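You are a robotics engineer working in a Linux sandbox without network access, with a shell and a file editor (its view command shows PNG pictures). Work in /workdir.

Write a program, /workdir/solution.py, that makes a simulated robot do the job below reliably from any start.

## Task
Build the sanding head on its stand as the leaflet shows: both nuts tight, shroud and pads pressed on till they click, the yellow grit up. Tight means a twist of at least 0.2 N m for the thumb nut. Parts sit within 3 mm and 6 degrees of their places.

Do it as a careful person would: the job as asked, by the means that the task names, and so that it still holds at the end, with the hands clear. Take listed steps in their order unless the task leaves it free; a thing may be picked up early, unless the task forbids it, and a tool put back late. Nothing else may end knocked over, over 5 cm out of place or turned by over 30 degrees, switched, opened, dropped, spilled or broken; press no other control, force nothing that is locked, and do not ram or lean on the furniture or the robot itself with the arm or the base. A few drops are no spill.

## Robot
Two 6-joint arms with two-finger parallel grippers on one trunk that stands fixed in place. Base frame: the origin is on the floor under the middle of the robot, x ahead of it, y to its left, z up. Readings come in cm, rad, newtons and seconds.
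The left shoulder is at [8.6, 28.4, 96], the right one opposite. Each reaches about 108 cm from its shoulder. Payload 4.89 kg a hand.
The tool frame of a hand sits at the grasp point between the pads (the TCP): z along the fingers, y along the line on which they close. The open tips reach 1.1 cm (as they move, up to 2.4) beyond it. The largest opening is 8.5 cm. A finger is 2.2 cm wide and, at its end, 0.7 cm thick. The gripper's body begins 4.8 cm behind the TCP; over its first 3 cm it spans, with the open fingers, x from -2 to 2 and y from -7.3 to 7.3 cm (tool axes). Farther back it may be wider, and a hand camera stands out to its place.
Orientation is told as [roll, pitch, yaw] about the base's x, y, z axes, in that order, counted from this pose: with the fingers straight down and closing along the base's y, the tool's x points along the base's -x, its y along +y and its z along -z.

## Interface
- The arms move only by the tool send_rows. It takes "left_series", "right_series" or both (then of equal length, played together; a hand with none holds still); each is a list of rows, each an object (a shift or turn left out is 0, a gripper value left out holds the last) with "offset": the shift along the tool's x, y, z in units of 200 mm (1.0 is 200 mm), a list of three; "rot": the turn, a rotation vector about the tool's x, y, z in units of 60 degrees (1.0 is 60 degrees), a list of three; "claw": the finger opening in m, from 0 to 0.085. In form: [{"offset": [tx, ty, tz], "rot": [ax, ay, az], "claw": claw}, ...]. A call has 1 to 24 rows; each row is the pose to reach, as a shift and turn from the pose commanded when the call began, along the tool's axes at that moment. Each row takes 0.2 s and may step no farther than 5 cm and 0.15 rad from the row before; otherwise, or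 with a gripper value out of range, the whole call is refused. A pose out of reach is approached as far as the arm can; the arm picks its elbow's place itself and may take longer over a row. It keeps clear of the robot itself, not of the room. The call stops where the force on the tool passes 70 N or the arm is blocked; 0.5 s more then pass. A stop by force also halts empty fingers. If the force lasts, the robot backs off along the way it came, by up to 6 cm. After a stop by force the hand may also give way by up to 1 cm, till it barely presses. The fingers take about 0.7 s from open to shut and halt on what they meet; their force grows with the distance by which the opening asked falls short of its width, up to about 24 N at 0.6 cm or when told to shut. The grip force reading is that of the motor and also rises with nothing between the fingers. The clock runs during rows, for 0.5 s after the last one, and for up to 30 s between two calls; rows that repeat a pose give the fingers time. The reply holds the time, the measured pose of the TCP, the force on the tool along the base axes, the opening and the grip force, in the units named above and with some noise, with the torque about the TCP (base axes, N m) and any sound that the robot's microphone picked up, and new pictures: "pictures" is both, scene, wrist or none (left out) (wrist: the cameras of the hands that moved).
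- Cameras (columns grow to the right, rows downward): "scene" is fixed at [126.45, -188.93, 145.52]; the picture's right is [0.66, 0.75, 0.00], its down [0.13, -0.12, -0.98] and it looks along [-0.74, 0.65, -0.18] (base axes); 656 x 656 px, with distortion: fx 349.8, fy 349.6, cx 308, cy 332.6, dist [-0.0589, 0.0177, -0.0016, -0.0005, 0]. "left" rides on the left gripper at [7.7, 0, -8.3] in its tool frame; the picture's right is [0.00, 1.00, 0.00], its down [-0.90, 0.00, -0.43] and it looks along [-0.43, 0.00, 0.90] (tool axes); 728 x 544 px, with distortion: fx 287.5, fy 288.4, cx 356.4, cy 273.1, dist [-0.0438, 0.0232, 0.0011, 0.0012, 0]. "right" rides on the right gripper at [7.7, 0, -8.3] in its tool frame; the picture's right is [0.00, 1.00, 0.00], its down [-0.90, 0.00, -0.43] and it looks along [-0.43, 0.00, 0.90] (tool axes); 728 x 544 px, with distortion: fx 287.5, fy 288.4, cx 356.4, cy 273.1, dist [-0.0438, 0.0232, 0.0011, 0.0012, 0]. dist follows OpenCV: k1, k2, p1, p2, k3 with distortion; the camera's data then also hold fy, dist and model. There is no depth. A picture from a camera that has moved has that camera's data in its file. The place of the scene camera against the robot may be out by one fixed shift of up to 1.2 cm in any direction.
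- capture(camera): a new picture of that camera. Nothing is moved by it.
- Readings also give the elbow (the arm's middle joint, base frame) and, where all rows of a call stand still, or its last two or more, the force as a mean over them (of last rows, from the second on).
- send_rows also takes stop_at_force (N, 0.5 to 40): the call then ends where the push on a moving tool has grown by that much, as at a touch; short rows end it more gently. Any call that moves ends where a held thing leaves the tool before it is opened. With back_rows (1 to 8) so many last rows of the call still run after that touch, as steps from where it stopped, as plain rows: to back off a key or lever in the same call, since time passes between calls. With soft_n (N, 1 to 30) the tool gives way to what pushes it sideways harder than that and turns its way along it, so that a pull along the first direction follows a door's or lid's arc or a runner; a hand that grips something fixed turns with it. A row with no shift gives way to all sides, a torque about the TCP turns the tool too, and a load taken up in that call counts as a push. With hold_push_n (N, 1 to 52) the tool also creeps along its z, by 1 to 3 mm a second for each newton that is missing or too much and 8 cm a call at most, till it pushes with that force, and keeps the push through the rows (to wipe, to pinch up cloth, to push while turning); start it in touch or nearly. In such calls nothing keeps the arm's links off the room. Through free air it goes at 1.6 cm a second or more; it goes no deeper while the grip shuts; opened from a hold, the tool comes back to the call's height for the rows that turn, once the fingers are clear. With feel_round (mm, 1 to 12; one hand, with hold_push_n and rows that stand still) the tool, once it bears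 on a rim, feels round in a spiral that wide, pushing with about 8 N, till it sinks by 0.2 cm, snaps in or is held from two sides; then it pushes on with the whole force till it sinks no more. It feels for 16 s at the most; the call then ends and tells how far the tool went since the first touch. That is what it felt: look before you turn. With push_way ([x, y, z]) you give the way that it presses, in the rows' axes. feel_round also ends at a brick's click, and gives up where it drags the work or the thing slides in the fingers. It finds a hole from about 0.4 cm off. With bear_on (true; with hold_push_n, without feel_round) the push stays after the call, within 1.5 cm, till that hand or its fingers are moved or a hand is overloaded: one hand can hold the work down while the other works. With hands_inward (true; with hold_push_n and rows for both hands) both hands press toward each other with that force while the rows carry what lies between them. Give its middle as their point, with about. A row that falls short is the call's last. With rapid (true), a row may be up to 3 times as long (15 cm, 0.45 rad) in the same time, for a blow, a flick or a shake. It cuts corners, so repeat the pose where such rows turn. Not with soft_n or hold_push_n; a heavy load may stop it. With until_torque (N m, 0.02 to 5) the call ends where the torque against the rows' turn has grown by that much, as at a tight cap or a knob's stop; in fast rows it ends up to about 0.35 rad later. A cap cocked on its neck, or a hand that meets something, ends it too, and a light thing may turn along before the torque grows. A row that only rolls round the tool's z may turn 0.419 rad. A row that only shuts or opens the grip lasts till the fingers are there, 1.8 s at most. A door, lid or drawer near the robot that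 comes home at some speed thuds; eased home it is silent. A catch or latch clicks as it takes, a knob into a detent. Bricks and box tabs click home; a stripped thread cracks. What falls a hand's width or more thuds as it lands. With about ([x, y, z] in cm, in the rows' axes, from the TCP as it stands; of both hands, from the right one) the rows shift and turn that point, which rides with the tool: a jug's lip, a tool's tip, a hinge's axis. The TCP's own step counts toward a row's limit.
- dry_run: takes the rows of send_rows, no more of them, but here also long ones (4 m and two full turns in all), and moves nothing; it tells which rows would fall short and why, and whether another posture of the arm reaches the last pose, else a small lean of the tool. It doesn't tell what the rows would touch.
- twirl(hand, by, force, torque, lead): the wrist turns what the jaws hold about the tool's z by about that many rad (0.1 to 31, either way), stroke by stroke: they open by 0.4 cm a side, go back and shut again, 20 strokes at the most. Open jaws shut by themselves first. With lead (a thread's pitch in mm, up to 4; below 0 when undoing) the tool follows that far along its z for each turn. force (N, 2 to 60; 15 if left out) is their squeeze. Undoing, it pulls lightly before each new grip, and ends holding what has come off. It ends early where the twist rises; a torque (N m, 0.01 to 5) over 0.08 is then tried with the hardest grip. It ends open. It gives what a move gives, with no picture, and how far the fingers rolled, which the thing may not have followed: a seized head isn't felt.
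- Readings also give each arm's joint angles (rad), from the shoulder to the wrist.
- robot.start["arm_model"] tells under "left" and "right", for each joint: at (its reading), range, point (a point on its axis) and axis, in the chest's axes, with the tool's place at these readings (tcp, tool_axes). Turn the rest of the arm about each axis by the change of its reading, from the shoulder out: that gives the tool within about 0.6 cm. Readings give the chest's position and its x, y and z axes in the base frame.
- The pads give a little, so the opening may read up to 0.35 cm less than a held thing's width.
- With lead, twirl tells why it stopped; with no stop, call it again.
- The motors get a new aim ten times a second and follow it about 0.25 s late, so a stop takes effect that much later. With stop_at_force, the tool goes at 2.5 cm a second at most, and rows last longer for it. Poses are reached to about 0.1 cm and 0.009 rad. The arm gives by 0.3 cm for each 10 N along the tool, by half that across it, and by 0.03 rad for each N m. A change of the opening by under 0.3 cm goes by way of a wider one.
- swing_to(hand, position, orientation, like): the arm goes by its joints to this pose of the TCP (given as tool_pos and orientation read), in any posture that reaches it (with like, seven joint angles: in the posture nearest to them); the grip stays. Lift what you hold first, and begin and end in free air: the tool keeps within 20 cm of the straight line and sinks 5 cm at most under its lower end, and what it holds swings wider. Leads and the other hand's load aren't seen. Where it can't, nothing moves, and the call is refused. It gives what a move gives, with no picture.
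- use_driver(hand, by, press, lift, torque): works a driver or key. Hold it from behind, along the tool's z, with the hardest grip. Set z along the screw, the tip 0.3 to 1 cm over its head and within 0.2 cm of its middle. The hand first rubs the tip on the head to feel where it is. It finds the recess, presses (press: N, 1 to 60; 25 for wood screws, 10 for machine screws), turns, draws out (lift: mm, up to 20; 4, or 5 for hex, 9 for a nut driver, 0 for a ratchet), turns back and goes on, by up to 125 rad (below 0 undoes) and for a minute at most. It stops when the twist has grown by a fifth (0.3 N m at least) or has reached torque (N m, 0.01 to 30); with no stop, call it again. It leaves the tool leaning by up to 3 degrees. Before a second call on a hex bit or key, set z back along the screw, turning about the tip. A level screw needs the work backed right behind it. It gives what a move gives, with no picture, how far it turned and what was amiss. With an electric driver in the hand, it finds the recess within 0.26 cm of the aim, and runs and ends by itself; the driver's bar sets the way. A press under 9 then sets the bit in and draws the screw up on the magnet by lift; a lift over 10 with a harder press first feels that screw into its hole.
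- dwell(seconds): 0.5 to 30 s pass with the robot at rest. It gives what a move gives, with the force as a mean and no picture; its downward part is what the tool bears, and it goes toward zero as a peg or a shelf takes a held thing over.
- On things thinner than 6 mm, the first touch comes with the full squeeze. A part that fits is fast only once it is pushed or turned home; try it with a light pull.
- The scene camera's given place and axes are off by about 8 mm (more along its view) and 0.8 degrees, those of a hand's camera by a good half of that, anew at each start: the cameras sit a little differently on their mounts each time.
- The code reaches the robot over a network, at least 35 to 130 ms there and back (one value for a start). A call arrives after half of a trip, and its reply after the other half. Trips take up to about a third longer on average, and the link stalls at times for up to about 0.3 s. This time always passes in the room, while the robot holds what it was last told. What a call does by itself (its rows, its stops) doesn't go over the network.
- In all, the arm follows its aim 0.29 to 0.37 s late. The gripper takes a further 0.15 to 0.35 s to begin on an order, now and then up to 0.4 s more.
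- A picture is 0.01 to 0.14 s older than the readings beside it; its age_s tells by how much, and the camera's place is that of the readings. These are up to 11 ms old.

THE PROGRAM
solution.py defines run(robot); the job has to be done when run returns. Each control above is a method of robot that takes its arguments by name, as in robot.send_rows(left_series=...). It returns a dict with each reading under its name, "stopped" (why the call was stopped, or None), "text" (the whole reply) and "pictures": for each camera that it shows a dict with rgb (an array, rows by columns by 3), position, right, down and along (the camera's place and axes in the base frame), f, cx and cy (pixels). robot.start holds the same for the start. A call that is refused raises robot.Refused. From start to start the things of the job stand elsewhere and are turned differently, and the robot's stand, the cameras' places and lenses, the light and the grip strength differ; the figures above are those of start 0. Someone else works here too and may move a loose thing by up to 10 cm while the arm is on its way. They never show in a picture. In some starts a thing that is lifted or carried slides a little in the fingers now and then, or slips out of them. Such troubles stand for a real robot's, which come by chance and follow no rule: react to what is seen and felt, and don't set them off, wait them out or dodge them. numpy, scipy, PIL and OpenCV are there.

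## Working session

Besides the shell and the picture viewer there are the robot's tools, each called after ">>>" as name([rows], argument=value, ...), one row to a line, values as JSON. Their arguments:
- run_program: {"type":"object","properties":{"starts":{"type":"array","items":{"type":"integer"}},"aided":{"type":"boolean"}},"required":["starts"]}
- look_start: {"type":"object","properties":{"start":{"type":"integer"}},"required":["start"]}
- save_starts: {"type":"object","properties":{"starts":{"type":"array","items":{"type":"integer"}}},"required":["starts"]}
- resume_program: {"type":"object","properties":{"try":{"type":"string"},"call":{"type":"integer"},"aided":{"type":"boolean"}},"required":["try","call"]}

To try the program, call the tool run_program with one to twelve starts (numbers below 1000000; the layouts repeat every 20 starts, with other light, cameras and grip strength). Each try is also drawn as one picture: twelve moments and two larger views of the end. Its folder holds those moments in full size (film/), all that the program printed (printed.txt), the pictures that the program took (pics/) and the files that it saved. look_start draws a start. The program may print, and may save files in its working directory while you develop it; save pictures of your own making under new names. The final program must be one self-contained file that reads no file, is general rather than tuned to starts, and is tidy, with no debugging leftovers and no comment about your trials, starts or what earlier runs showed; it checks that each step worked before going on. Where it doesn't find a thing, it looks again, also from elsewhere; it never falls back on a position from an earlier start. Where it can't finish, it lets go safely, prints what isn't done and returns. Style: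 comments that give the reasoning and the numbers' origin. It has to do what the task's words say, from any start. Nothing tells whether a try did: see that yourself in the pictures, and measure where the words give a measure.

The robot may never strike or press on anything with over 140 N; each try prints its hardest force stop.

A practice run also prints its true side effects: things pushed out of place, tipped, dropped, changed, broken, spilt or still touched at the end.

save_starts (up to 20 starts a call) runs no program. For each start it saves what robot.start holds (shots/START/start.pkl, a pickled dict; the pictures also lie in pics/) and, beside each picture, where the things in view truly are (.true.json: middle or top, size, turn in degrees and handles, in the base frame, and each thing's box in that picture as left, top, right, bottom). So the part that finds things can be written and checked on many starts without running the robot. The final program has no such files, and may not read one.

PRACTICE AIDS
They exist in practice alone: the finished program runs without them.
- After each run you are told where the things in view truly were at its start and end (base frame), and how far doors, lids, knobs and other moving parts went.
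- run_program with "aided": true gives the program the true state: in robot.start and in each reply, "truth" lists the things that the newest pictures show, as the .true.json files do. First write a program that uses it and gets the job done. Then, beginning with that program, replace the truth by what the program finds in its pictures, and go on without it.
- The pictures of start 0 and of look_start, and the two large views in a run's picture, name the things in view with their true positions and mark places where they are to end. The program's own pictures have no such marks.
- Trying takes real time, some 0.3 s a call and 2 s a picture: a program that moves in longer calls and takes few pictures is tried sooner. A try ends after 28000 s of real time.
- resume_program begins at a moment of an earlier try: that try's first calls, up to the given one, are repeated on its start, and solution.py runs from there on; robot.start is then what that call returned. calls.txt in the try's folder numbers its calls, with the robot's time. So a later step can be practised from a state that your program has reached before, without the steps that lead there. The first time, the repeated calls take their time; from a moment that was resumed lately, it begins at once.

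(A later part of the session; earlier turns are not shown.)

```bash
cd /workdir; cat dev/mech.py; cat solution.py; cat truth_tab.py
```

```text
import pickle
np.set_printoptions(precision=3,suppress=True,linewidth=160)
def tool_down(yaw,p): return pose(turn(UP*yaw)@FINGERS_DOWN,p)
def tip(g): return 1.1-4.4+np.sqrt(5.75**2-(g/2-.55)**2)
class A:
    def __init__(s,robot,h):
        s.r=robot; s.h=h; s.last=robot.start; s.cmd=s.now()
    def now(s): return pose(Rotation.from_euler('xyz',s.last[s.h+'_orientation']).as_matrix()@FINGERS_DOWN,s.last[s.h+'_tool_pos'])
    def tell(s,tag):
        r=s.last;h=s.h
        extra={k:str(v)[:170].replace('the force on the tool changed by as much as was asked; the commanded pose now lies on the row\'s line, as far along as the tool got','FORCE') for k,v in r.items() if not any(k.startswith(x) for x in('stopped in','arm_model','left_','right_','chest','text','pictures','truth','clock','left joints','right joints')) and v is not None}
        print('%s t=%.1f'%(tag,r['clock']),r[h+'_tool_pos'],r[h+'_orientation'],'F',r[h+'_force'],'T',r[h+'_wrist_torque'],'gap',r[h+'_finger_gap'],r[h+'_gripper_force'],extra)
    def rows(s,ps,claw=None,**kw):
        out=[]
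        for P in ps:
            d=inverse(s.cmd)@P; row={'offset':(d[:3,3]/20).tolist(),'rot':(turn_vector(d)/(np.pi/3)).tolist()}
            if claw is not None: row['claw']=claw/100
            out.append(row)
        s.last=s.r.send_rows(**{s.h+'_series':out},**kw)
        s.cmd=ps[-1]
        d,a=gap_between(s.cmd,s.now())
        if s.last['stopped'] or 'hold_push_n' in kw or d>.25 or a>.015: s.cmd=s.now()
        return s.last
    def go(s,P,claw=None,step=4.,**kw):
        d,a=gap_between(s.cmd,P); n=max(1,int(np.ceil(max(d/step,a/.14))))
        ps=[between(s.cmd,P,i/n) for i in range(1,n+1)]
        for i in range(0,n,24):
            if s.rows(ps[i:i+24],claw,**kw)['stopped']: break
    def grip(s,g): s.rows([s.cmd]*2,g)
    def creep(s,P,hs):
        bias=np.zeros(3)
        for h in hs:
            s.go(moved(P,UP*h+bias)); e=moved(P,UP*h)[:3,3]-s.now()[:3,3]; print('   err',e); bias=bias+.7*e
        return moved(P,bias)
    def snap(s,name):
        r=s.r.capture(camera=s.h); pickle.dump(dict(pic=r['pictures'][s.h],tool=s.now(),gap=s.last[s.h+'_finger_gap'],truth=r.get('truth')),open(name+'.pkl','wb'))
        return r.get('truth')
    def over(s,P,z,claw=None):
        c=s.cmd
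        if c[2,3]<z: s.go(pose(c[:3,:3],[c[0,3],c[1,3],z]))
        s.go(pose(P[:3,:3],[P[0,3],P[1,3],z]),claw)
S=np.array([59.01,8.79,75.2]); Y=np.radians(-45.0); U=np.array([np.cos(Y),np.sin(Y),0])
def show(tr,name):
    for t in tr or []:
        if t['name'] in(name,): print('   TRUE',t['name'],t['centre'],t['yaw'],t['tilt'],t['foot_top_z'],{k:v for k,v in t.items() if k not in('name','centre','yaw','tilt','foot_top_z','size','box')})
def pick(a,tag,p,yaw,w,tipz,z=92):
    P=tool_down(yaw,np.array(p)+UP*(tipz+tip(w))); a.over(P,z,min(8.5,w+1.6)); a.go(moved(P,UP*7)); a.snap(tag+'_pre'); Q=a.creep(P,[4,2]); a.go(Q); a.grip(0); a.tell(tag+' gripped'); a.snap(tag+'_grip')
    a.go(moved(a.cmd,UP*6)); a.tell(tag+' lifted'); a.snap(tag+'_held')
def put(a,tag,name,p,yaw,w,tipz,entry,z,push=10):
    P=tool_down(yaw,np.array(p)+UP*(tipz+tip(w))); a.over(P,z); Q=a.creep(P,[entry+1.5,entry+.9,entry+.3]); show(a.snap(tag+'_above'),name)
    a.go(moved(Q,-UP*.3),step=.25,stop_at_force=6); a.tell(tag+' down'); print('   short',a.now()[2,3]-P[2,3])
    if a.now()[2,3]-P[2,3]>.4:
        a.rows([a.cmd]*3,hold_push_n=push,feel_round=3); a.tell(tag+' felt'); print('   short',a.now()[2,3]-P[2,3])
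    else:
        a.rows([a.cmd]*8,hold_push_n=push); a.tell(tag+' pushed'); print('   short',a.now()[2,3]-P[2,3])
    show(a.snap(tag+'_in'),name)
def free(a,tag,name,w,up=7):
    a.grip(w+1.2); a.tell(tag+' open'); a.go(moved(a.cmd,UP*up)); show(a.snap(tag+'_after'),name)
def short(r): return (r['stopped'] or '')[:150]
def put2(a,tag,name,p,yaw,w,tipz,entry,z,force=2,over=.15):
    P=tool_down(yaw,np.array(p)+UP*(tipz+tip(w))); a.over(P,z); Q=a.creep(P,[entry+2,entry+1.3,entry+.8,entry+.3]); show(a.snap(tag+'_above'),name)
    for i in range(4):
        a.go(moved(Q,-UP*over),step=.1,stop_at_force=force); a.tell(tag+' down'); print('   short',a.now()[2,3]-P[2,3],'lat',(a.now()-P)[:2,3])
        if a.now()[2,3]-P[2,3]<.12: break
    show(a.snap(tag+'_in'),name)
    return P
def rawrows(a,items,**kw):
    out=[]
    for P,c in items:
        d=inverse(a.cmd)@P; out.append({'offset':(d[:3,3]/20).tolist(),'rot':(turn_vector(d)/(np.pi/3)).tolist(),'claw':c/100})
    a.last=a.r.send_rows(**{a.h+'_series':out},**kw); a.cmd=items[-1][0]
    if a.last['stopped']: a.cmd=a.now()
def tighten(a,C,n_fast):
    # C: hand over the nut at the middle of its stroke, gripping
    H=np.pi/4; dz=.125/4
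    a.cmd=a.cmd; a.go(C@spin(H)); z=0
    def stroke(z,g):
        B=moved(C,-UP*z)
        return [(B@spin(H),3.3)]+[(B@spin(H-k*H/2),3.3) for k in range(1,5)]+[(B@spin(-H),3.3),(B@spin(-H),g)],[(moved(B,-UP*dz*k/4)@spin(-H+k*H/2),g) for k in range(1,5)]+[(moved(B,-UP*dz)@spin(H),g)]
    for i in range(n_fast//2):
        p,q=stroke(z,0); z+=dz; p2,q2=stroke(z,0); z+=dz
        rawrows(a,p+q+p2+q2); a.tell('fast')
        if i%3==0: show(a.snap('s'),'thumb nut')
    hit=0
    for i in range(14):
        p,q=stroke(z,0); z+=dz
        rawrows(a,p); a.tell('  reg'); B=a.cmd
        rawrows(a,[(moved(B,-UP*dz*k/8)@spin(k*H/4),0) for k in range(1,9)],until_torque=.3); a.tell('slow'); tr=a.snap('s'); show(tr,'thumb nut')
        if a.last['stopped']:
            a.last=a.r.dwell(seconds=.5); a.tell('dwell')
            show(tr,'wrist stand'); show(tr,'air motor'); hit+=1
            a.grip(3.3); a.go(moved(C,-UP*z)@spin(H))
            if hit==2: break
    a.grip(3.5); a.go(moved(C,-UP*z)); a.go(moved(a.cmd,UP*10))
import itertools

import cv2
import numpy as np
from scipy import ndimage
from scipy.spatial.transform import Rotation

# ----------------------------------------------------------------------------------------------
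# Geometry. Lengths are cm and angles rad; a pose is a 4 x 4 matrix.
# ----------------------------------------------------------------------------------------------

UP = np.array([0.0, 0.0, 1.0])
FINGERS_DOWN = np.diag([-1.0, 1.0, -1.0])  # the tool's axes at the orientation [0, 0, 0]
HANDS = ("left", "right")


def unit(v):
    return np.asarray(v, float) / (np.linalg.norm(v) + 1e-12)


def turn(vector):
    return cv2.Rodrigues(np.asarray(vector, float))[0]


def turn_vector(matrix):
    return Rotation.from_matrix(matrix[:3, :3]).as_rotvec()


def pose(rotation=np.eye(3), place=(0, 0, 0)):
    result = np.eye(4)
    result[:3, :3], result[:3, 3] = rotation, place
    return result


def shift(x, y, z):
    return pose(place=(x, y, z))


def spin(angle):
    return pose(turn(UP * angle))


def inverse(a):
    return pose(a[:3, :3].T, -a[:3, :3].T @ a[:3, 3])


def carry(a, points):
    return np.asarray(points, float) @ a[:3, :3].T + a[:3, 3]


def moved(a, by):
    return pose(a[:3, :3], a[:3, 3] + by)


def nudged(a, step):
    """The pose after a shift step[:3] and a turn step[3:], both in its own axes."""
    return a @ pose(turn(step[3:]), step[:3])


def angle_between(a, b):
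    return float(np.arccos(np.clip(unit(a) @ unit(b), -1, 1)))


def turn_onto(a, b):
    """The shortest turn that takes the direction a to b."""
    axis = np.cross(a, b)
    if np.linalg.norm(axis) < 1e-9:
        axis = np.cross(a, [0.6, 0.8, 0.01])
    return turn(unit(axis) * angle_between(a, b))


def heading(a):
    return float(np.arctan2(a[1, 0], a[0, 0]))


def lean(a):
    return angle_between(a[:3, 2], UP)


def gap_between(a, b):
    """Distance and angle between two poses."""
    return np.linalg.norm(a[:3, 3] - b[:3, 3]), np.linalg.norm(turn_vector(a[:3, :3].T @ b[:3, :3]))


def between(a, b, part):
    rotation = a[:3, :3] @ turn(part * turn_vector(a[:3, :3].T @ b[:3, :3]))
    return pose(rotation, a[:3, 3] + part * (b[:3, 3] - a[:3, 3]))


class Box:
    def __init__(self, low, high):
        self.low, self.high = np.array(low, float), np.array(high, float)

    def span(self, origins, ways, grow):
        """Where rays enter and leave the solid, which is grown by `grow` all round."""
        ways = np.where(np.abs(ways) < 1e-9, 1e-9, ways)
        a, b = (self.low - grow - origins) / ways, (self.high + grow - origins) / ways
        return np.minimum(a, b).max(1), np.maximum(a, b).min(1)

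    def distance(self, points):
        out = np.maximum(self.low - points, points - self.high)
        return np.linalg.norm(np.maximum(out, 0), axis=-1) + np.minimum(out.max(-1), 0)

    def surface(self, pitch):
        axes = [np.linspace(a, b, int(np.ceil((b - a) / pitch)) + 1) for a, b in zip(self.low, self.high)]
        grid = np.stack(np.meshgrid(*axes), -1).reshape(-1, 3)
        return grid[self.distance(grid) > -1e-6]


class Cylinder:
    """Its axis is parallel to z and passes through (x, 0)."""

    def __init__(self, radius, bottom, top, x=0.0):
        self.radius, self.bottom, self.top, self.axis = radius, bottom, top, np.array([x, 0.0])

    def span(self, origins, ways, grow):
        o, w = origins[:, :2] - self.axis, ways[:, :2]
        a, b = (w * w).sum(1) + 1e-12, (o * w).sum(1)
        square = b * b - a * ((o * o).sum(1) - (self.radius + grow) ** 2)
        root = np.where(square > 0, np.sqrt(np.abs(square)), -1e3)
        rise = np.where(np.abs(ways[:, 2]) < 1e-9, 1e-9, ways[:, 2])
        low, high = (self.bottom - grow - origins[:, 2]) / rise, (self.top + grow - origins[:, 2]) / rise
        return (np.maximum((-b - root) / a, np.minimum(low, high)),
                np.minimum((-b + root) / a, np.maximum(low, high)))

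    def distance(self, points):
        side = np.linalg.norm(points[..., :2] - self.axis, axis=-1) - self.radius
        end = np.maximum(self.bottom - points[..., 2], points[..., 2] - self.top)
        return np.hypot(np.maximum(side, 0), np.maximum(end, 0)) + np.minimum(np.maximum(side, end), 0)

    def surface(self, pitch):
        angles = np.linspace(0, 2 * np.pi, 4 * int(np.ceil(1.6 * self.radius / pitch) + 1), endpoint=False)
        heights = np.linspace(self.bottom, self.top, int(np.ceil((self.top - self.bottom) / pitch)) + 1)
        return np.array([[self.axis[0] + self.radius * np.cos(a), self.radius * np.sin(a), z]
                         for a in angles for z in heights])
import pickle
np.set_printoptions(precision=3,suppress=True,linewidth=160)
def tool_down(yaw,p): return pose(turn(UP*yaw)@FINGERS_DOWN,p)
def tip(g): return 1.1-4.4+np.sqrt(5.75**2-(g/2-.55)**2)
class A:
    def __init__(s,robot,h):
        s.r=robot; s.h=h; s.last=robot.start; s.cmd=s.now()
    def now(s): return pose(Rotation.from_euler('xyz',s.last[s.h+'_orientation']).as_matrix()@FINGERS_DOWN,s.last[s.h+'_tool_pos'])
    def tell(s,tag):
        r=s.last;h=s.h
        extra={k:str(v)[:170].replace('the force on the tool changed by as much as was asked; the commanded pose now lies on the row\'s line, as far along as the tool got','FORCE') for k,v in r.items() if not any(k.startswith(x) for x in('stopped in','arm_model','left_','right_','chest','text','pictures','truth','clock','left joints','right joints')) and v is not None}
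        print('%s t=%.1f'%(tag,r['clock']),r[h+'_tool_pos'],r[h+'_orientation'],'F',r[h+'_force'],'T',r[h+'_wrist_torque'],'gap',r[h+'_finger_gap'],r[h+'_gripper_force'],extra)
    def rows(s,ps,claw=None,**kw):
        out=[]
        for P in ps:
            d=inverse(s.cmd)@P; row={'offset':(d[:3,3]/20).tolist(),'rot':(turn_vector(d)/(np.pi/3)).tolist()}
            if claw is not None: row['claw']=claw/100
            out.append(row)
        s.last=s.r.send_rows(**{s.h+'_series':out},**kw)
        s.cmd=ps[-1]
        d,a=gap_between(s.cmd,s.now())
        if s.last['stopped'] or 'hold_push_n' in kw or d>.25 or a>.015: s.cmd=s.now()
        return s.last
    def go(s,P,claw=None,step=4.,**kw):
        d,a=gap_between(s.cmd,P); n=max(1,int(np.ceil(max(d/step,a/.14))))
        ps=[between(s.cmd,P,i/n) for i in range(1,n+1)]
        for i in range(0,n,24):
            if s.rows(ps[i:i+24],claw,**kw)['stopped']: break
    def grip(s,g): s.rows([s.cmd]*2,g)
    def creep(s,P,hs):
        bias=np.zeros(3)
        for h in hs:
            s.go(moved(P,UP*h+bias)); e=moved(P,UP*h)[:3,3]-s.now()[:3,3]; print('   err',e); bias=bias+.7*e
        return moved(P,bias)
    def snap(s,name):
        r=s.r.capture(camera=s.h); pickle.dump(dict(pic=r['pictures'][s.h],tool=s.now(),gap=s.last[s.h+'_finger_gap'],truth=r.get('truth')),open(name+'.pkl','wb'))
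        return r.get('truth')
    def over(s,P,z,claw=None):
        c=s.cmd
        if c[2,3]<z: s.go(pose(c[:3,:3],[c[0,3],c[1,3],z]))
        s.go(pose(P[:3,:3],[P[0,3],P[1,3],z]),claw)
S=np.array([59.01,8.79,75.2]); Y=np.radians(-45.0); U=np.array([np.cos(Y),np.sin(Y),0])
def show(tr,name):
    for t in tr or []:
        if t['name'] in(name,): print('   TRUE',t['name'],t['centre'],t['yaw'],t['tilt'],t['foot_top_z'],{k:v for k,v in t.items() if k not in('name','centre','yaw','tilt','foot_top_z','size','box')})
def pick(a,tag,p,yaw,w,tipz,z=92):
    P=tool_down(yaw,np.array(p)+UP*(tipz+tip(w))); a.over(P,z,min(8.5,w+1.6)); a.go(moved(P,UP*7)); a.snap(tag+'_pre'); Q=a.creep(P,[4,2]); a.go(Q); a.grip(0); a.tell(tag+' gripped'); a.snap(tag+'_grip')
    a.go(moved(a.cmd,UP*6)); a.tell(tag+' lifted'); a.snap(tag+'_held')
def put(a,tag,name,p,yaw,w,tipz,entry,z,push=10):
    P=tool_down(yaw,np.array(p)+UP*(tipz+tip(w))); a.over(P,z); Q=a.creep(P,[entry+1.5,entry+.9,entry+.3]); show(a.snap(tag+'_above'),name)
    a.go(moved(Q,-UP*.3),step=.25,stop_at_force=6); a.tell(tag+' down'); print('   short',a.now()[2,3]-P[2,3])
    if a.now()[2,3]-P[2,3]>.4:
        a.rows([a.cmd]*3,hold_push_n=push,feel_round=3); a.tell(tag+' felt'); print('   short',a.now()[2,3]-P[2,3])
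    else:
        a.rows([a.cmd]*8,hold_push_n=push); a.tell(tag+' pushed'); print('   short',a.now()[2,3]-P[2,3])
    show(a.snap(tag+'_in'),name)
def free(a,tag,name,w,up=7):
    a.grip(w+1.2); a.tell(tag+' open'); a.go(moved(a.cmd,UP*up)); show(a.snap(tag+'_after'),name)
def short(r): return (r['stopped'] or '')[:150]
def put2(a,tag,name,p,yaw,w,tipz,entry,z,force=2,over=.15):
    P=tool_down(yaw,np.array(p)+UP*(tipz+tip(w))); a.over(P,z); Q=a.creep(P,[entry+2,entry+1.3,entry+.8,entry+.3]); show(a.snap(tag+'_above'),name)
    for i in range(4):
        a.go(moved(Q,-UP*over),step=.1,stop_at_force=force); a.tell(tag+' down'); print('   short',a.now()[2,3]-P[2,3],'lat',(a.now()-P)[:2,3])
        if a.now()[2,3]-P[2,3]<.12: break
    show(a.snap(tag+'_in'),name)
    return P
def rawrows(a,items,**kw):
    out=[]
    for P,c in items:
        d=inverse(a.cmd)@P; out.append({'offset':(d[:3,3]/20).tolist(),'rot':(turn_vector(d)/(np.pi/3)).tolist(),'claw':c/100})
    a.last=a.r.send_rows(**{a.h+'_series':out},**kw); a.cmd=items[-1][0]
    if a.last['stopped']: a.cmd=a.now()
def tighten(a,C,n_fast):
    # C: hand over the nut at the middle of its stroke, gripping
    H=np.pi/4; dz=.125/4
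    a.cmd=a.cmd; a.go(C@spin(H)); z=0
    def stroke(z,g):
        B=moved(C,-UP*z)
        return [(B@spin(H),3.3)]+[(B@spin(H-k*H/2),3.3) for k in range(1,5)]+[(B@spin(-H),3.3),(B@spin(-H),g)],[(moved(B,-UP*dz*k/4)@spin(-H+k*H/2),g) for k in range(1,5)]+[(moved(B,-UP*dz)@spin(H),g)]
    for i in range(n_fast//2):
        p,q=stroke(z,0); z+=dz; p2,q2=stroke(z,0); z+=dz
        rawrows(a,p+q+p2+q2); a.tell('fast')
        if i%3==0: show(a.snap('s'),'thumb nut')
    hit=0
    for i in range(14):
        p,q=stroke(z,0); z+=dz
        rawrows(a,p); a.tell('  reg'); B=a.cmd
        rawrows(a,[(moved(B,-UP*dz*k/8)@spin(k*H/4),0) for k in range(1,9)],until_torque=.3); a.tell('slow'); tr=a.snap('s'); show(tr,'thumb nut')
        if a.last['stopped']:
            a.last=a.r.dwell(seconds=.5); a.tell('dwell')
            show(tr,'wrist stand'); show(tr,'air motor'); hit+=1
            a.grip(3.3); a.go(moved(C,-UP*z)@spin(H))
            if hit==2: break
    a.grip(3.5); a.go(moved(C,-UP*z)); a.go(moved(a.cmd,UP*10))
def run(robot):
    L=A(robot,'left'); R=A(robot,'right'); L.tell('start')
    L.rows([L.cmd]*4,hold_push_n=3); L.tell('push')
    tighten(L,tool_down(Y,L.now()[:3,3]),16); L.snap('done1')
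    P=tool_down(Y,[54.35,13.25,83.6+.7+tip(2.5)]); L.over(P,99,3.6); L.go(L.creep(P,[4,2])); L.grip(0); L.tell('nut0')
    tighten(L,L.now(),2); show(L.snap('done0'),'air motor')
    S=np.array([59.0,8.7,75.2])
    pick(L,'fan',[76.75,4.17,75.2],np.radians(-11-30),4.55,.2,99)
    put2(L,'fan','dust fan',S+UP*13.4,Y,4.55,.2,3.1,100,force=4); free(L,'fan','dust fan',4.55)
    L.over(tool_down(0,[45,45,100]),105)
    pick(R,'shroud',[85.1,-1.35,75.2],np.radians(0),6,.8,95)
    put2(R,'shroud','dust shroud',S+UP*12.9,Y+np.pi/2,6,.8,3.6,101,force=4)
    for f in (8,15,25,35):
        R.rows([R.cmd]*6,hold_push_n=f); R.tell('push %d'%f); show(R.snap('shroud_p'),'dust shroud')
        if 'click' in R.last['text']: print(R.last['text'][-300:]); break
    free(R,'shroud','dust shroud',6)
    pick(R,'back',[73.52,-5.7,75.2],Y,5.8,.3,101)
    put2(R,'back','backing pad',S+UP*15.5,Y,5.8,.3,1,101,force=4)
    for f in (8,15,25,35):
        R.rows([R.cmd]*6,hold_push_n=f); R.tell('push %d'%f); show(R.snap('back_p'),'backing pad')
        if 'click' in R.last['text']: break
    free(R,'back','backing pad',5.8)
    pick(R,'abr',[67.5,-11.7,76],Y,5.8,.1,101)
    put2(R,'abr','abrasive pad',S+UP*17,Y,5.8,.1,.3,101,force=4)
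    for f in (8,15,25,35):
        R.rows([R.cmd]*6,hold_push_n=f); R.tell('push %d'%f); show(R.snap('abr_p'),'abrasive pad')
        if 'click' in R.last['text']: break
    free(R,'abr','abrasive pad',5.8)
import json,sys,pickle,numpy as np
ab={'abrasive pad':'ABR','adapter plate':'PLT','air motor':'MOT','backing pad':'BAK','dust fan':'FAN','dust shroud':'SHR','leaflet':'LEA','rubber buffer':'BUF','thumb nut':'NUT'}
for s in range(20):
    T={}
    for c in ('scene','left','right'):
        for t in json.load(open(f'shots/{s}/pics/000_{c}.true.json'))['things']:
            T[(t['name'],tuple(t['centre']))]=t
    b=[t for t in T.values() if t['name']=='wrist stand'][0]
    a=np.radians(b['yaw']);R=np.array([[np.cos(a),np.sin(a)],[-np.sin(a),np.cos(a)]])
    o='S%d %s y%d | '%(s,b['centre'][:2],b['yaw'])
    for k,t in sorted(T.items()):
        if t['name'] not in ab: continue
        l=R@(np.array(t['centre'][:2])-b['centre'][:2])
        o+='%s(%.0f,%.0f,%.1f'%(ab[t['name']],l[0],l[1],t['centre'][2])
        if t['name'] in('adapter plate','air motor','backing pad','leaflet') or t['tilt']>45: o+=' y%d'%((t['yaw']-b['yaw']+180)%360-180)
        if t['tilt']: o+=' T%d'%t['tilt']
        o+=') '
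    print(o)
```

```bash
cd /workdir; python3 truth_tab.py; ls runs/003_start6 runs/009_start6 runs/009_start6/pics; cat shots/1/pics/000_left.true.json | head -60; nproc; free -m
```

```text
S0 [62.6, 12.4] y-45 | ABR(21,-8,76.5) PLT(-16,-4,78.1 y71) MOT(-32,5,79.4 y119) BAK(21,-0,75.9 y0) FAN(12,11,75.8) SHR(31,6,76.1 T16) LEA(-4,29,87.3 y-2) BUF(-11,-18,75.1) BUF(16,-18,75.1) NUT(-8,-12,76.0) NUT(-10,8,76.0) 
S1 [76.7, -1.8] y-45 | ABR(21,-8,76.5) PLT(-13,11,78.1 y6) MOT(-37,-5,76.9 y90 T90) BAK(21,-0,75.9 y0) FAN(-1,-19,74.6) SHR(23,18,75.3) LEA(-5,27,87.3 y-1) BUF(9,-9,76.3) BUF(4,9,76.3) NUT(-11,-18,74.8) NUT(15,-19,74.8) 
S2 [66.1, -5.3] y-45 | ABR(21,-8,76.5) PLT(-21,-1,78.1 y75) MOT(-32,-5,79.9 y98 T15) BAK(1,11,75.9 y-4) FAN(7,-17,74.6) SHR(22,5,76.5) LEA(-8,28,87.3 y3) BUF(-17,-15,75.1) BUF(-28,6,76.3) NUT(17,-17,74.8) NUT(13,6,76.0) 
S3 [73.2, 1.8] y-45 | ABR(21,-8,76.5) PLT(-14,6,78.1 y-89) MOT(-25,4,80.6 y75) BAK(23,-0,75.9 y-179) FAN(13,6,75.8) SHR(28,16,75.3) LEA(-11,28,87.3 y3) BUF(-19,-15,75.0 y-175 T90) BUF(31,-8,75.1) NUT(-17,-6,76.0) NUT(3,-10,76.0) 
S4 [66.1, 1.8] y-45 | ABR(21,-8,76.5) PLT(-9,-14,78.0 y-18 T14) MOT(-24,0,80.6 y90) BAK(31,2,75.6 y-20 T9) FAN(2,11,75.8) SHR(28,13,76.1 T18) LEA(-1,31,87.3 y1) BUF(-12,13,76.3) BUF(-5,7,76.3) NUT(-30,-1,74.8) NUT(7,-16,74.8) 
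S5 [66.1, 15.9] y-45 | ABR(21,-8,76.5) PLT(-16,7,78.1 y91) MOT(-33,-2,79.9 y-46 T14) BAK(27,-0,75.9 y-172) FAN(10,11,75.8) SHR(26,9,76.5) LEA(-7,28,87.3 y4) BUF(-19,-12,76.3) BUF(-2,13,76.3) NUT(-4,-19,74.8) NUT(-10,13,76.0) 
S6 [59.0, 8.8] y-45 | ABR(21,-8,76.5) PLT(-15,-0,78.1 y90) MOT(-27,1,80.6 y96) BAK(21,-0,75.9 y0) FAN(16,9,75.8) SHR(26,11,76.5) LEA(-11,29,87.3 y-8) BUF(-5,-19,75.1) BUF(23,-14,75.1) NUT(-8,12,76.0) NUT(-1,11,76.0) 
S7 [62.6, -8.8] y-45 | ABR(21,-8,76.5) PLT(-1,11,78.1 y173) MOT(-25,-5,80.6 y76) BAK(21,-0,75.9 y0) FAN(14,8,75.8) SHR(29,11,76.3 T22) LEA(-1,30,87.3 y7) BUF(-16,-15,75.1) BUF(3,-15,75.1) NUT(17,-15,74.8) NUT(28,-3,76.0) 
S8 [62.6, -1.8] y-45 | ABR(21,-8,76.5) PLT(-35,2,76.9 y-64) MOT(-24,0,80.6 y90) BAK(15,8,75.9 y77) FAN(36,2,74.6) SHR(25,15,76.0 T15) LEA(-7,27,87.3 y-5) BUF(-16,-16,75.1) BUF(13,-5,76.3) NUT(-6,-15,74.8) NUT(30,-6,75.1 T24) 
S9 [73.2, 1.8] y-45 | ABR(21,-8,76.5) PLT(-20,9,78.1 y-152) MOT(-28,-3,80.6 y-13) BAK(16,1,75.9 y-87) FAN(-7,10,75.8) SHR(31,-1,76.0 T14) LEA(-3,29,87.3 y-6) BUF(-1,-12,76.3) BUF(18,14,75.0 y0 T90) NUT(-8,-16,74.8) NUT(23,-17,74.8) 
S10 [62.6, 12.4] y-45 | ABR(21,-8,76.5) PLT(-17,-8,78.1 y-85) MOT(-37,-4,76.9 y77 T90) BAK(5,10,75.9 y177) FAN(21,22,74.6) SHR(19,5,76.5) LEA(-6,30,87.3 y5) BUF(21,-18,75.1) BUF(25,-16,75.1) NUT(-13,12,76.0) NUT(-8,9,76.0) 
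S11 [69.7, 5.3] y-45 | ABR(20,-9,76.5) PLT(-15,-0,78.1 y90) MOT(-33,-2,79.9 y-137 T13) BAK(20,-0,75.9 y0) FAN(9,11,75.8) SHR(21,11,76.5) LEA(-3,26,87.3 y-1) BUF(-8,-16,75.1) BUF(17,-16,75.1) NUT(7,-14,75.1 T26) NUT(-3,8,76.0) 
S12 [59.0, 8.8] y-45 | ABR(21,-8,76.5) PLT(-15,-0,78.1 y90) MOT(-29,-7,80.6 y105) BAK(5,-11,75.9 y-178) FAN(4,10,75.8) SHR(28,11,76.5) LEA(7,30,87.3 y-4) BUF(21,-14,75.1) BUF(15,8,76.3) NUT(-4,-12,76.0) NUT(-4,11,76.0) 
S13 [69.7, 5.3] y-45 | ABR(20,-9,76.5) PLT(-15,-0,78.1 y90) MOT(-32,5,79.9 y-169 T16) BAK(20,-0,75.9 y0) FAN(20,-16,74.6) SHR(27,17,75.3) LEA(-10,30,87.3 y0) BUF(15,9,76.3) BUF(22,9,76.3) NUT(3,-18,74.8) NUT(30,-3,74.8) 
S14 [62.6, -1.8] y-45 | ABR(21,-8,76.5) PLT(-15,0,78.1 y90) MOT(-25,4,80.6 y-103) BAK(30,-5,75.6 y89 T17) FAN(33,5,74.6) SHR(19,4,76.5) LEA(-3,31,87.3 y-10) BUF(-10,-11,76.3) BUF(11,-10,76.3) NUT(-32,4,74.8) NUT(23,-15,74.8) 
S15 [62.6, 5.3] y-45 | ABR(21,-8,76.5) PLT(-15,0,78.1 y90) MOT(-28,5,80.6 y-140) BAK(1,10,75.9 y179) FAN(30,-10,75.6 T26) SHR(29,13,76.0 T14) LEA(-2,29,87.3 y6) BUF(13,-10,76.3) BUF(20,12,76.3) NUT(6,-18,74.8) NUT(12,9,76.0) 
S16 [69.7, 5.3] y-45 | ABR(20,-9,76.5) PLT(-15,-0,78.1 y90) MOT(-33,2,79.9 y123 T14) BAK(22,2,75.9 y-174) FAN(6,-17,74.6) SHR(24,12,76.5) LEA(3,30,87.3 y5) BUF(-2,-19,75.1) BUF(7,-9,76.3) NUT(-4,-14,75.2 y-127 T56) NUT(2,10,76.0) 
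S17 [66.1, -5.3] y-45 | ABR(21,-8,76.5) PLT(-15,0,78.1 y90) MOT(-37,1,76.9 y-104 T90) BAK(17,1,75.9 y-8) FAN(9,10,75.8) SHR(27,15,76.0 T15) LEA(-6,30,87.3 y1) BUF(-13,-12,76.3) BUF(19,-17,75.1) NUT(-18,-14,74.8) NUT(24,-16,74.8) 
S18 [73.2, 1.8] y-45 | ABR(21,-8,76.5) PLT(-16,-9,78.1 y96) MOT(-38,0,76.9 y92 T90) BAK(21,-0,75.9 y0) FAN(-1,-10,75.8) SHR(21,8,76.5) LEA(1,31,87.3 y-2) BUF(-14,12,76.3) BUF(-6,11,76.3) NUT(12,-2,76.0) NUT(30,3,75.0 T22) 
S19 [48.0, 4.5] y-90 | ABR(20,-9,76.5) PLT(-21,-11,78.1 y171) MOT(-28,8,80.6 y-38) BAK(28,7,75.9 y74) FAN(24,-17,74.6) SHR(31,-6,76.1 T16) BUF(9,-16,75.1) BUF(22,-2,76.3) NUT(17,-16,74.8) NUT(-9,11,76.0) 
runs/003_start6:
abr0.pkl
abr1.pkl
abr2.pkl
back0.pkl
back1.pkl
back2.pkl
buf0.pkl
buf1.pkl
buf2.pkl
calls.txt
fan0.pkl
fan1.pkl
fan2.pkl
film
film.png
motor0.pkl
motor1.pkl
motor2.pkl
nut0.pkl
nut1.pkl
nut2.pkl
pics
plate0.pkl
plate1.pkl
plate2.pkl
printed.txt
shroud0.pkl
shroud1.pkl
shroud2.pkl
solution.py
stand0.pkl
stand1.pkl
stand2.pkl

runs/009_start6:
abr_above.pkl
abr_after.pkl
abr_grip.pkl
abr_held.pkl
abr_in.pkl
abr_p.pkl
abr_pre.pkl
back_above.pkl
back_after.pkl
back_grip.pkl
back_held.pkl
back_in.pkl
back_p.pkl
back_pre.pkl
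calls.txt
done0.pkl
done1.pkl
fan_above.pkl
fan_after.pkl
fan_grip.pkl
fan_held.pkl
fan_in.pkl
fan_pre.pkl
film
film.png
pics
printed.txt
s.pkl
shroud_above.pkl
shroud_after.pkl
shroud_grip.pkl
shroud_held.pkl
shroud_in.pkl
shroud_p.pkl
shroud_pre.pkl
solution.py

runs/009_start6/pics:
231_left.json
231_left.png
236_left.json
236_left.png
241_left.json
241_left.png
245_left.json
245_left.png
249_left.json
249_left.png
252_left.json
252_left.png
255_left.json
255_left.png
258_left.json
258_left.png
262_left.json
262_left.png
265_left.json
265_left.png
268_left.json
268_left.png
274_left.json
274_left.png
282_left.json
282_left.png
291_left.json
291_left.png
295_left.json
295_left.png
298_left.json
298_left.png
301_left.json
301_left.png
304_left.json
304_left.png
307_left.json
307_left.png
311_left.json
311_left.png
314_left.json
314_left.png
320_left.json
320_left.png
327_left.json
327_left.png
332_left.json
332_left.png
337_left.json
337_left.png
339_left.json
339_left.png
346_left.json
346_left.png
350_left.json
350_left.png
353_left.json
353_left.png
359_right.json
359_right.png
364_right.json
364_right.png
366_right.json
366_right.png
373_right.json
373_right.png
378_right.json
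378_right.png
380_right.json
380_right.png
382_right.json
382_right.png
384_right.json
384_right.png
386_right.json
386_right.png
389_right.json
389_right.png
393_right.json
393_right.png
398_right.json
398_right.png
400_right.json
400_right.png
408_right.json
408_right.png
413_right.json
413_right.png
415_right.json
415_right.png
417_right.json
417_right.png
419_right.json
419_right.png
421_right.json
421_right.png
424_right.json
424_right.png
428_right.json
428_right.png
433_right.json
433_right.png
435_right.json
435_right.png
443_right.json
443_right.png
445_right.json
445_right.png
447_right.json
447_right.png
449_right.json
449_right.png
451_right.json
451_right.png
453_right.json
453_right.png
456_right.json
456_right.png
{"time_s": 0.0, "things": [{"name": "adapter plate", "centre": [75.0, 14.9, 78.1], "size": [16.0, 5.0, 5.8], "yaw": -39.0, "tilt": 0, "foot_top_z": [75.2, 81.0], "box": [330, 281, 416, 372]}, {"name": "air motor", "centre": [46.7, 20.7, 76.9], "size": [16.0, 5.8, 10.8], "yaw": 45.0, "tilt": 90, "foot_top_z": [72.9, 80.8], "box": [355, 94, 464, 204]}, {"name": "rubber buffer", "centre": [76.6, -14.9, 76.3], "size": [2.2, 2.1, 2.2], "yaw": -97.0, "tilt": 0, "foot_top_z": [75.2, 77.4], "box": [184, 324, 203, 343]}, {"name": "rubber buffer", "centre": [85.9, 2.0, 76.3], "size": [2.2, 2.1, 2.2], "yaw": 65.0, "tilt": 0, "foot_top_z": [75.2, 77.4], "box": [291, 367, 306, 385]}, {"name": "dust fan", "centre": [62.6, -13.9, 74.6], "size": [4.6, 4.4, 1.3], "yaw": 101.0, "tilt": 0, "foot_top_z": [74.0, 75.3], "box": [165, 236, 200, 267]}, {"name": "thumb nut", "centre": [74.2, -25.5, 74.8], "size": [2.6, 2.5, 1.6], "yaw": 35.0, "tilt": 0, "foot_top_z": [74.0, 75.6], "box": [124, 309, 143, 325]}, {"name": "thumb nut", "centre": [56.3, -6.9, 74.8], "size": [2.6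, 2.5, 1.6], "yaw": -180.0, "tilt": 0, "foot_top_z": [74.0, 75.6], "box": [208, 200, 229, 220]}, {"name": "dust shroud", "centre": [105.7, -5.4, 75.3], "size": [6.0, 6.0, 2.6], "yaw": -5.0, "tilt": 0, "foot_top_z": [74.0, 76.6], "box": [258, 426, 289, 455]}, {"name": "backing pad", "centre": [91.2, -16.3, 75.9], "size": [10.0, 5.8, 1.5], "yaw": -45.0, "tilt": 0, "foot_top_z": [75.2, 76.7]}, {"name": "abrasive pad", "centre": [85.2, -22.3, 76.5], "size": [10.0, 5.8, 1.0], "yaw": -45.0, "tilt": 0, "foot_top_z": [76.0, 77.0], "box": [136, 347, 194, 395]}, {"name": "wrist stand", "centre": [76.7, -1.8, 77.7], "size": [17.0, 10.0, 5.0], "yaw": -45.0, "tilt": 0, "foot_top_z": [75.2, 80.2], "box": [247, 281, 327, 377]}, {"name": "sanding head kit board", "centre": [76.7, -1.8, 75.0], "size": [58.0, 26.0, 2.0], "yaw": -45.0, "tilt": 0, "foot_top_z": [74.0, 76.0], "box": [128, 138, 456, 441]}, {"name": "leaflet", "centre": [92.4, 20.5, 87.3], "size": [42.0, 19.3, 26.5], "yaw": -46.0, "tilt": 0, "foot_top_z": [74.0, 100.5], "box": [290, 298, 630, 551]}]}2
               total        used        free      shared  buff/cache   available
Mem:            3984         288        3602          13         312        3696
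Swap:              0           0           0
```

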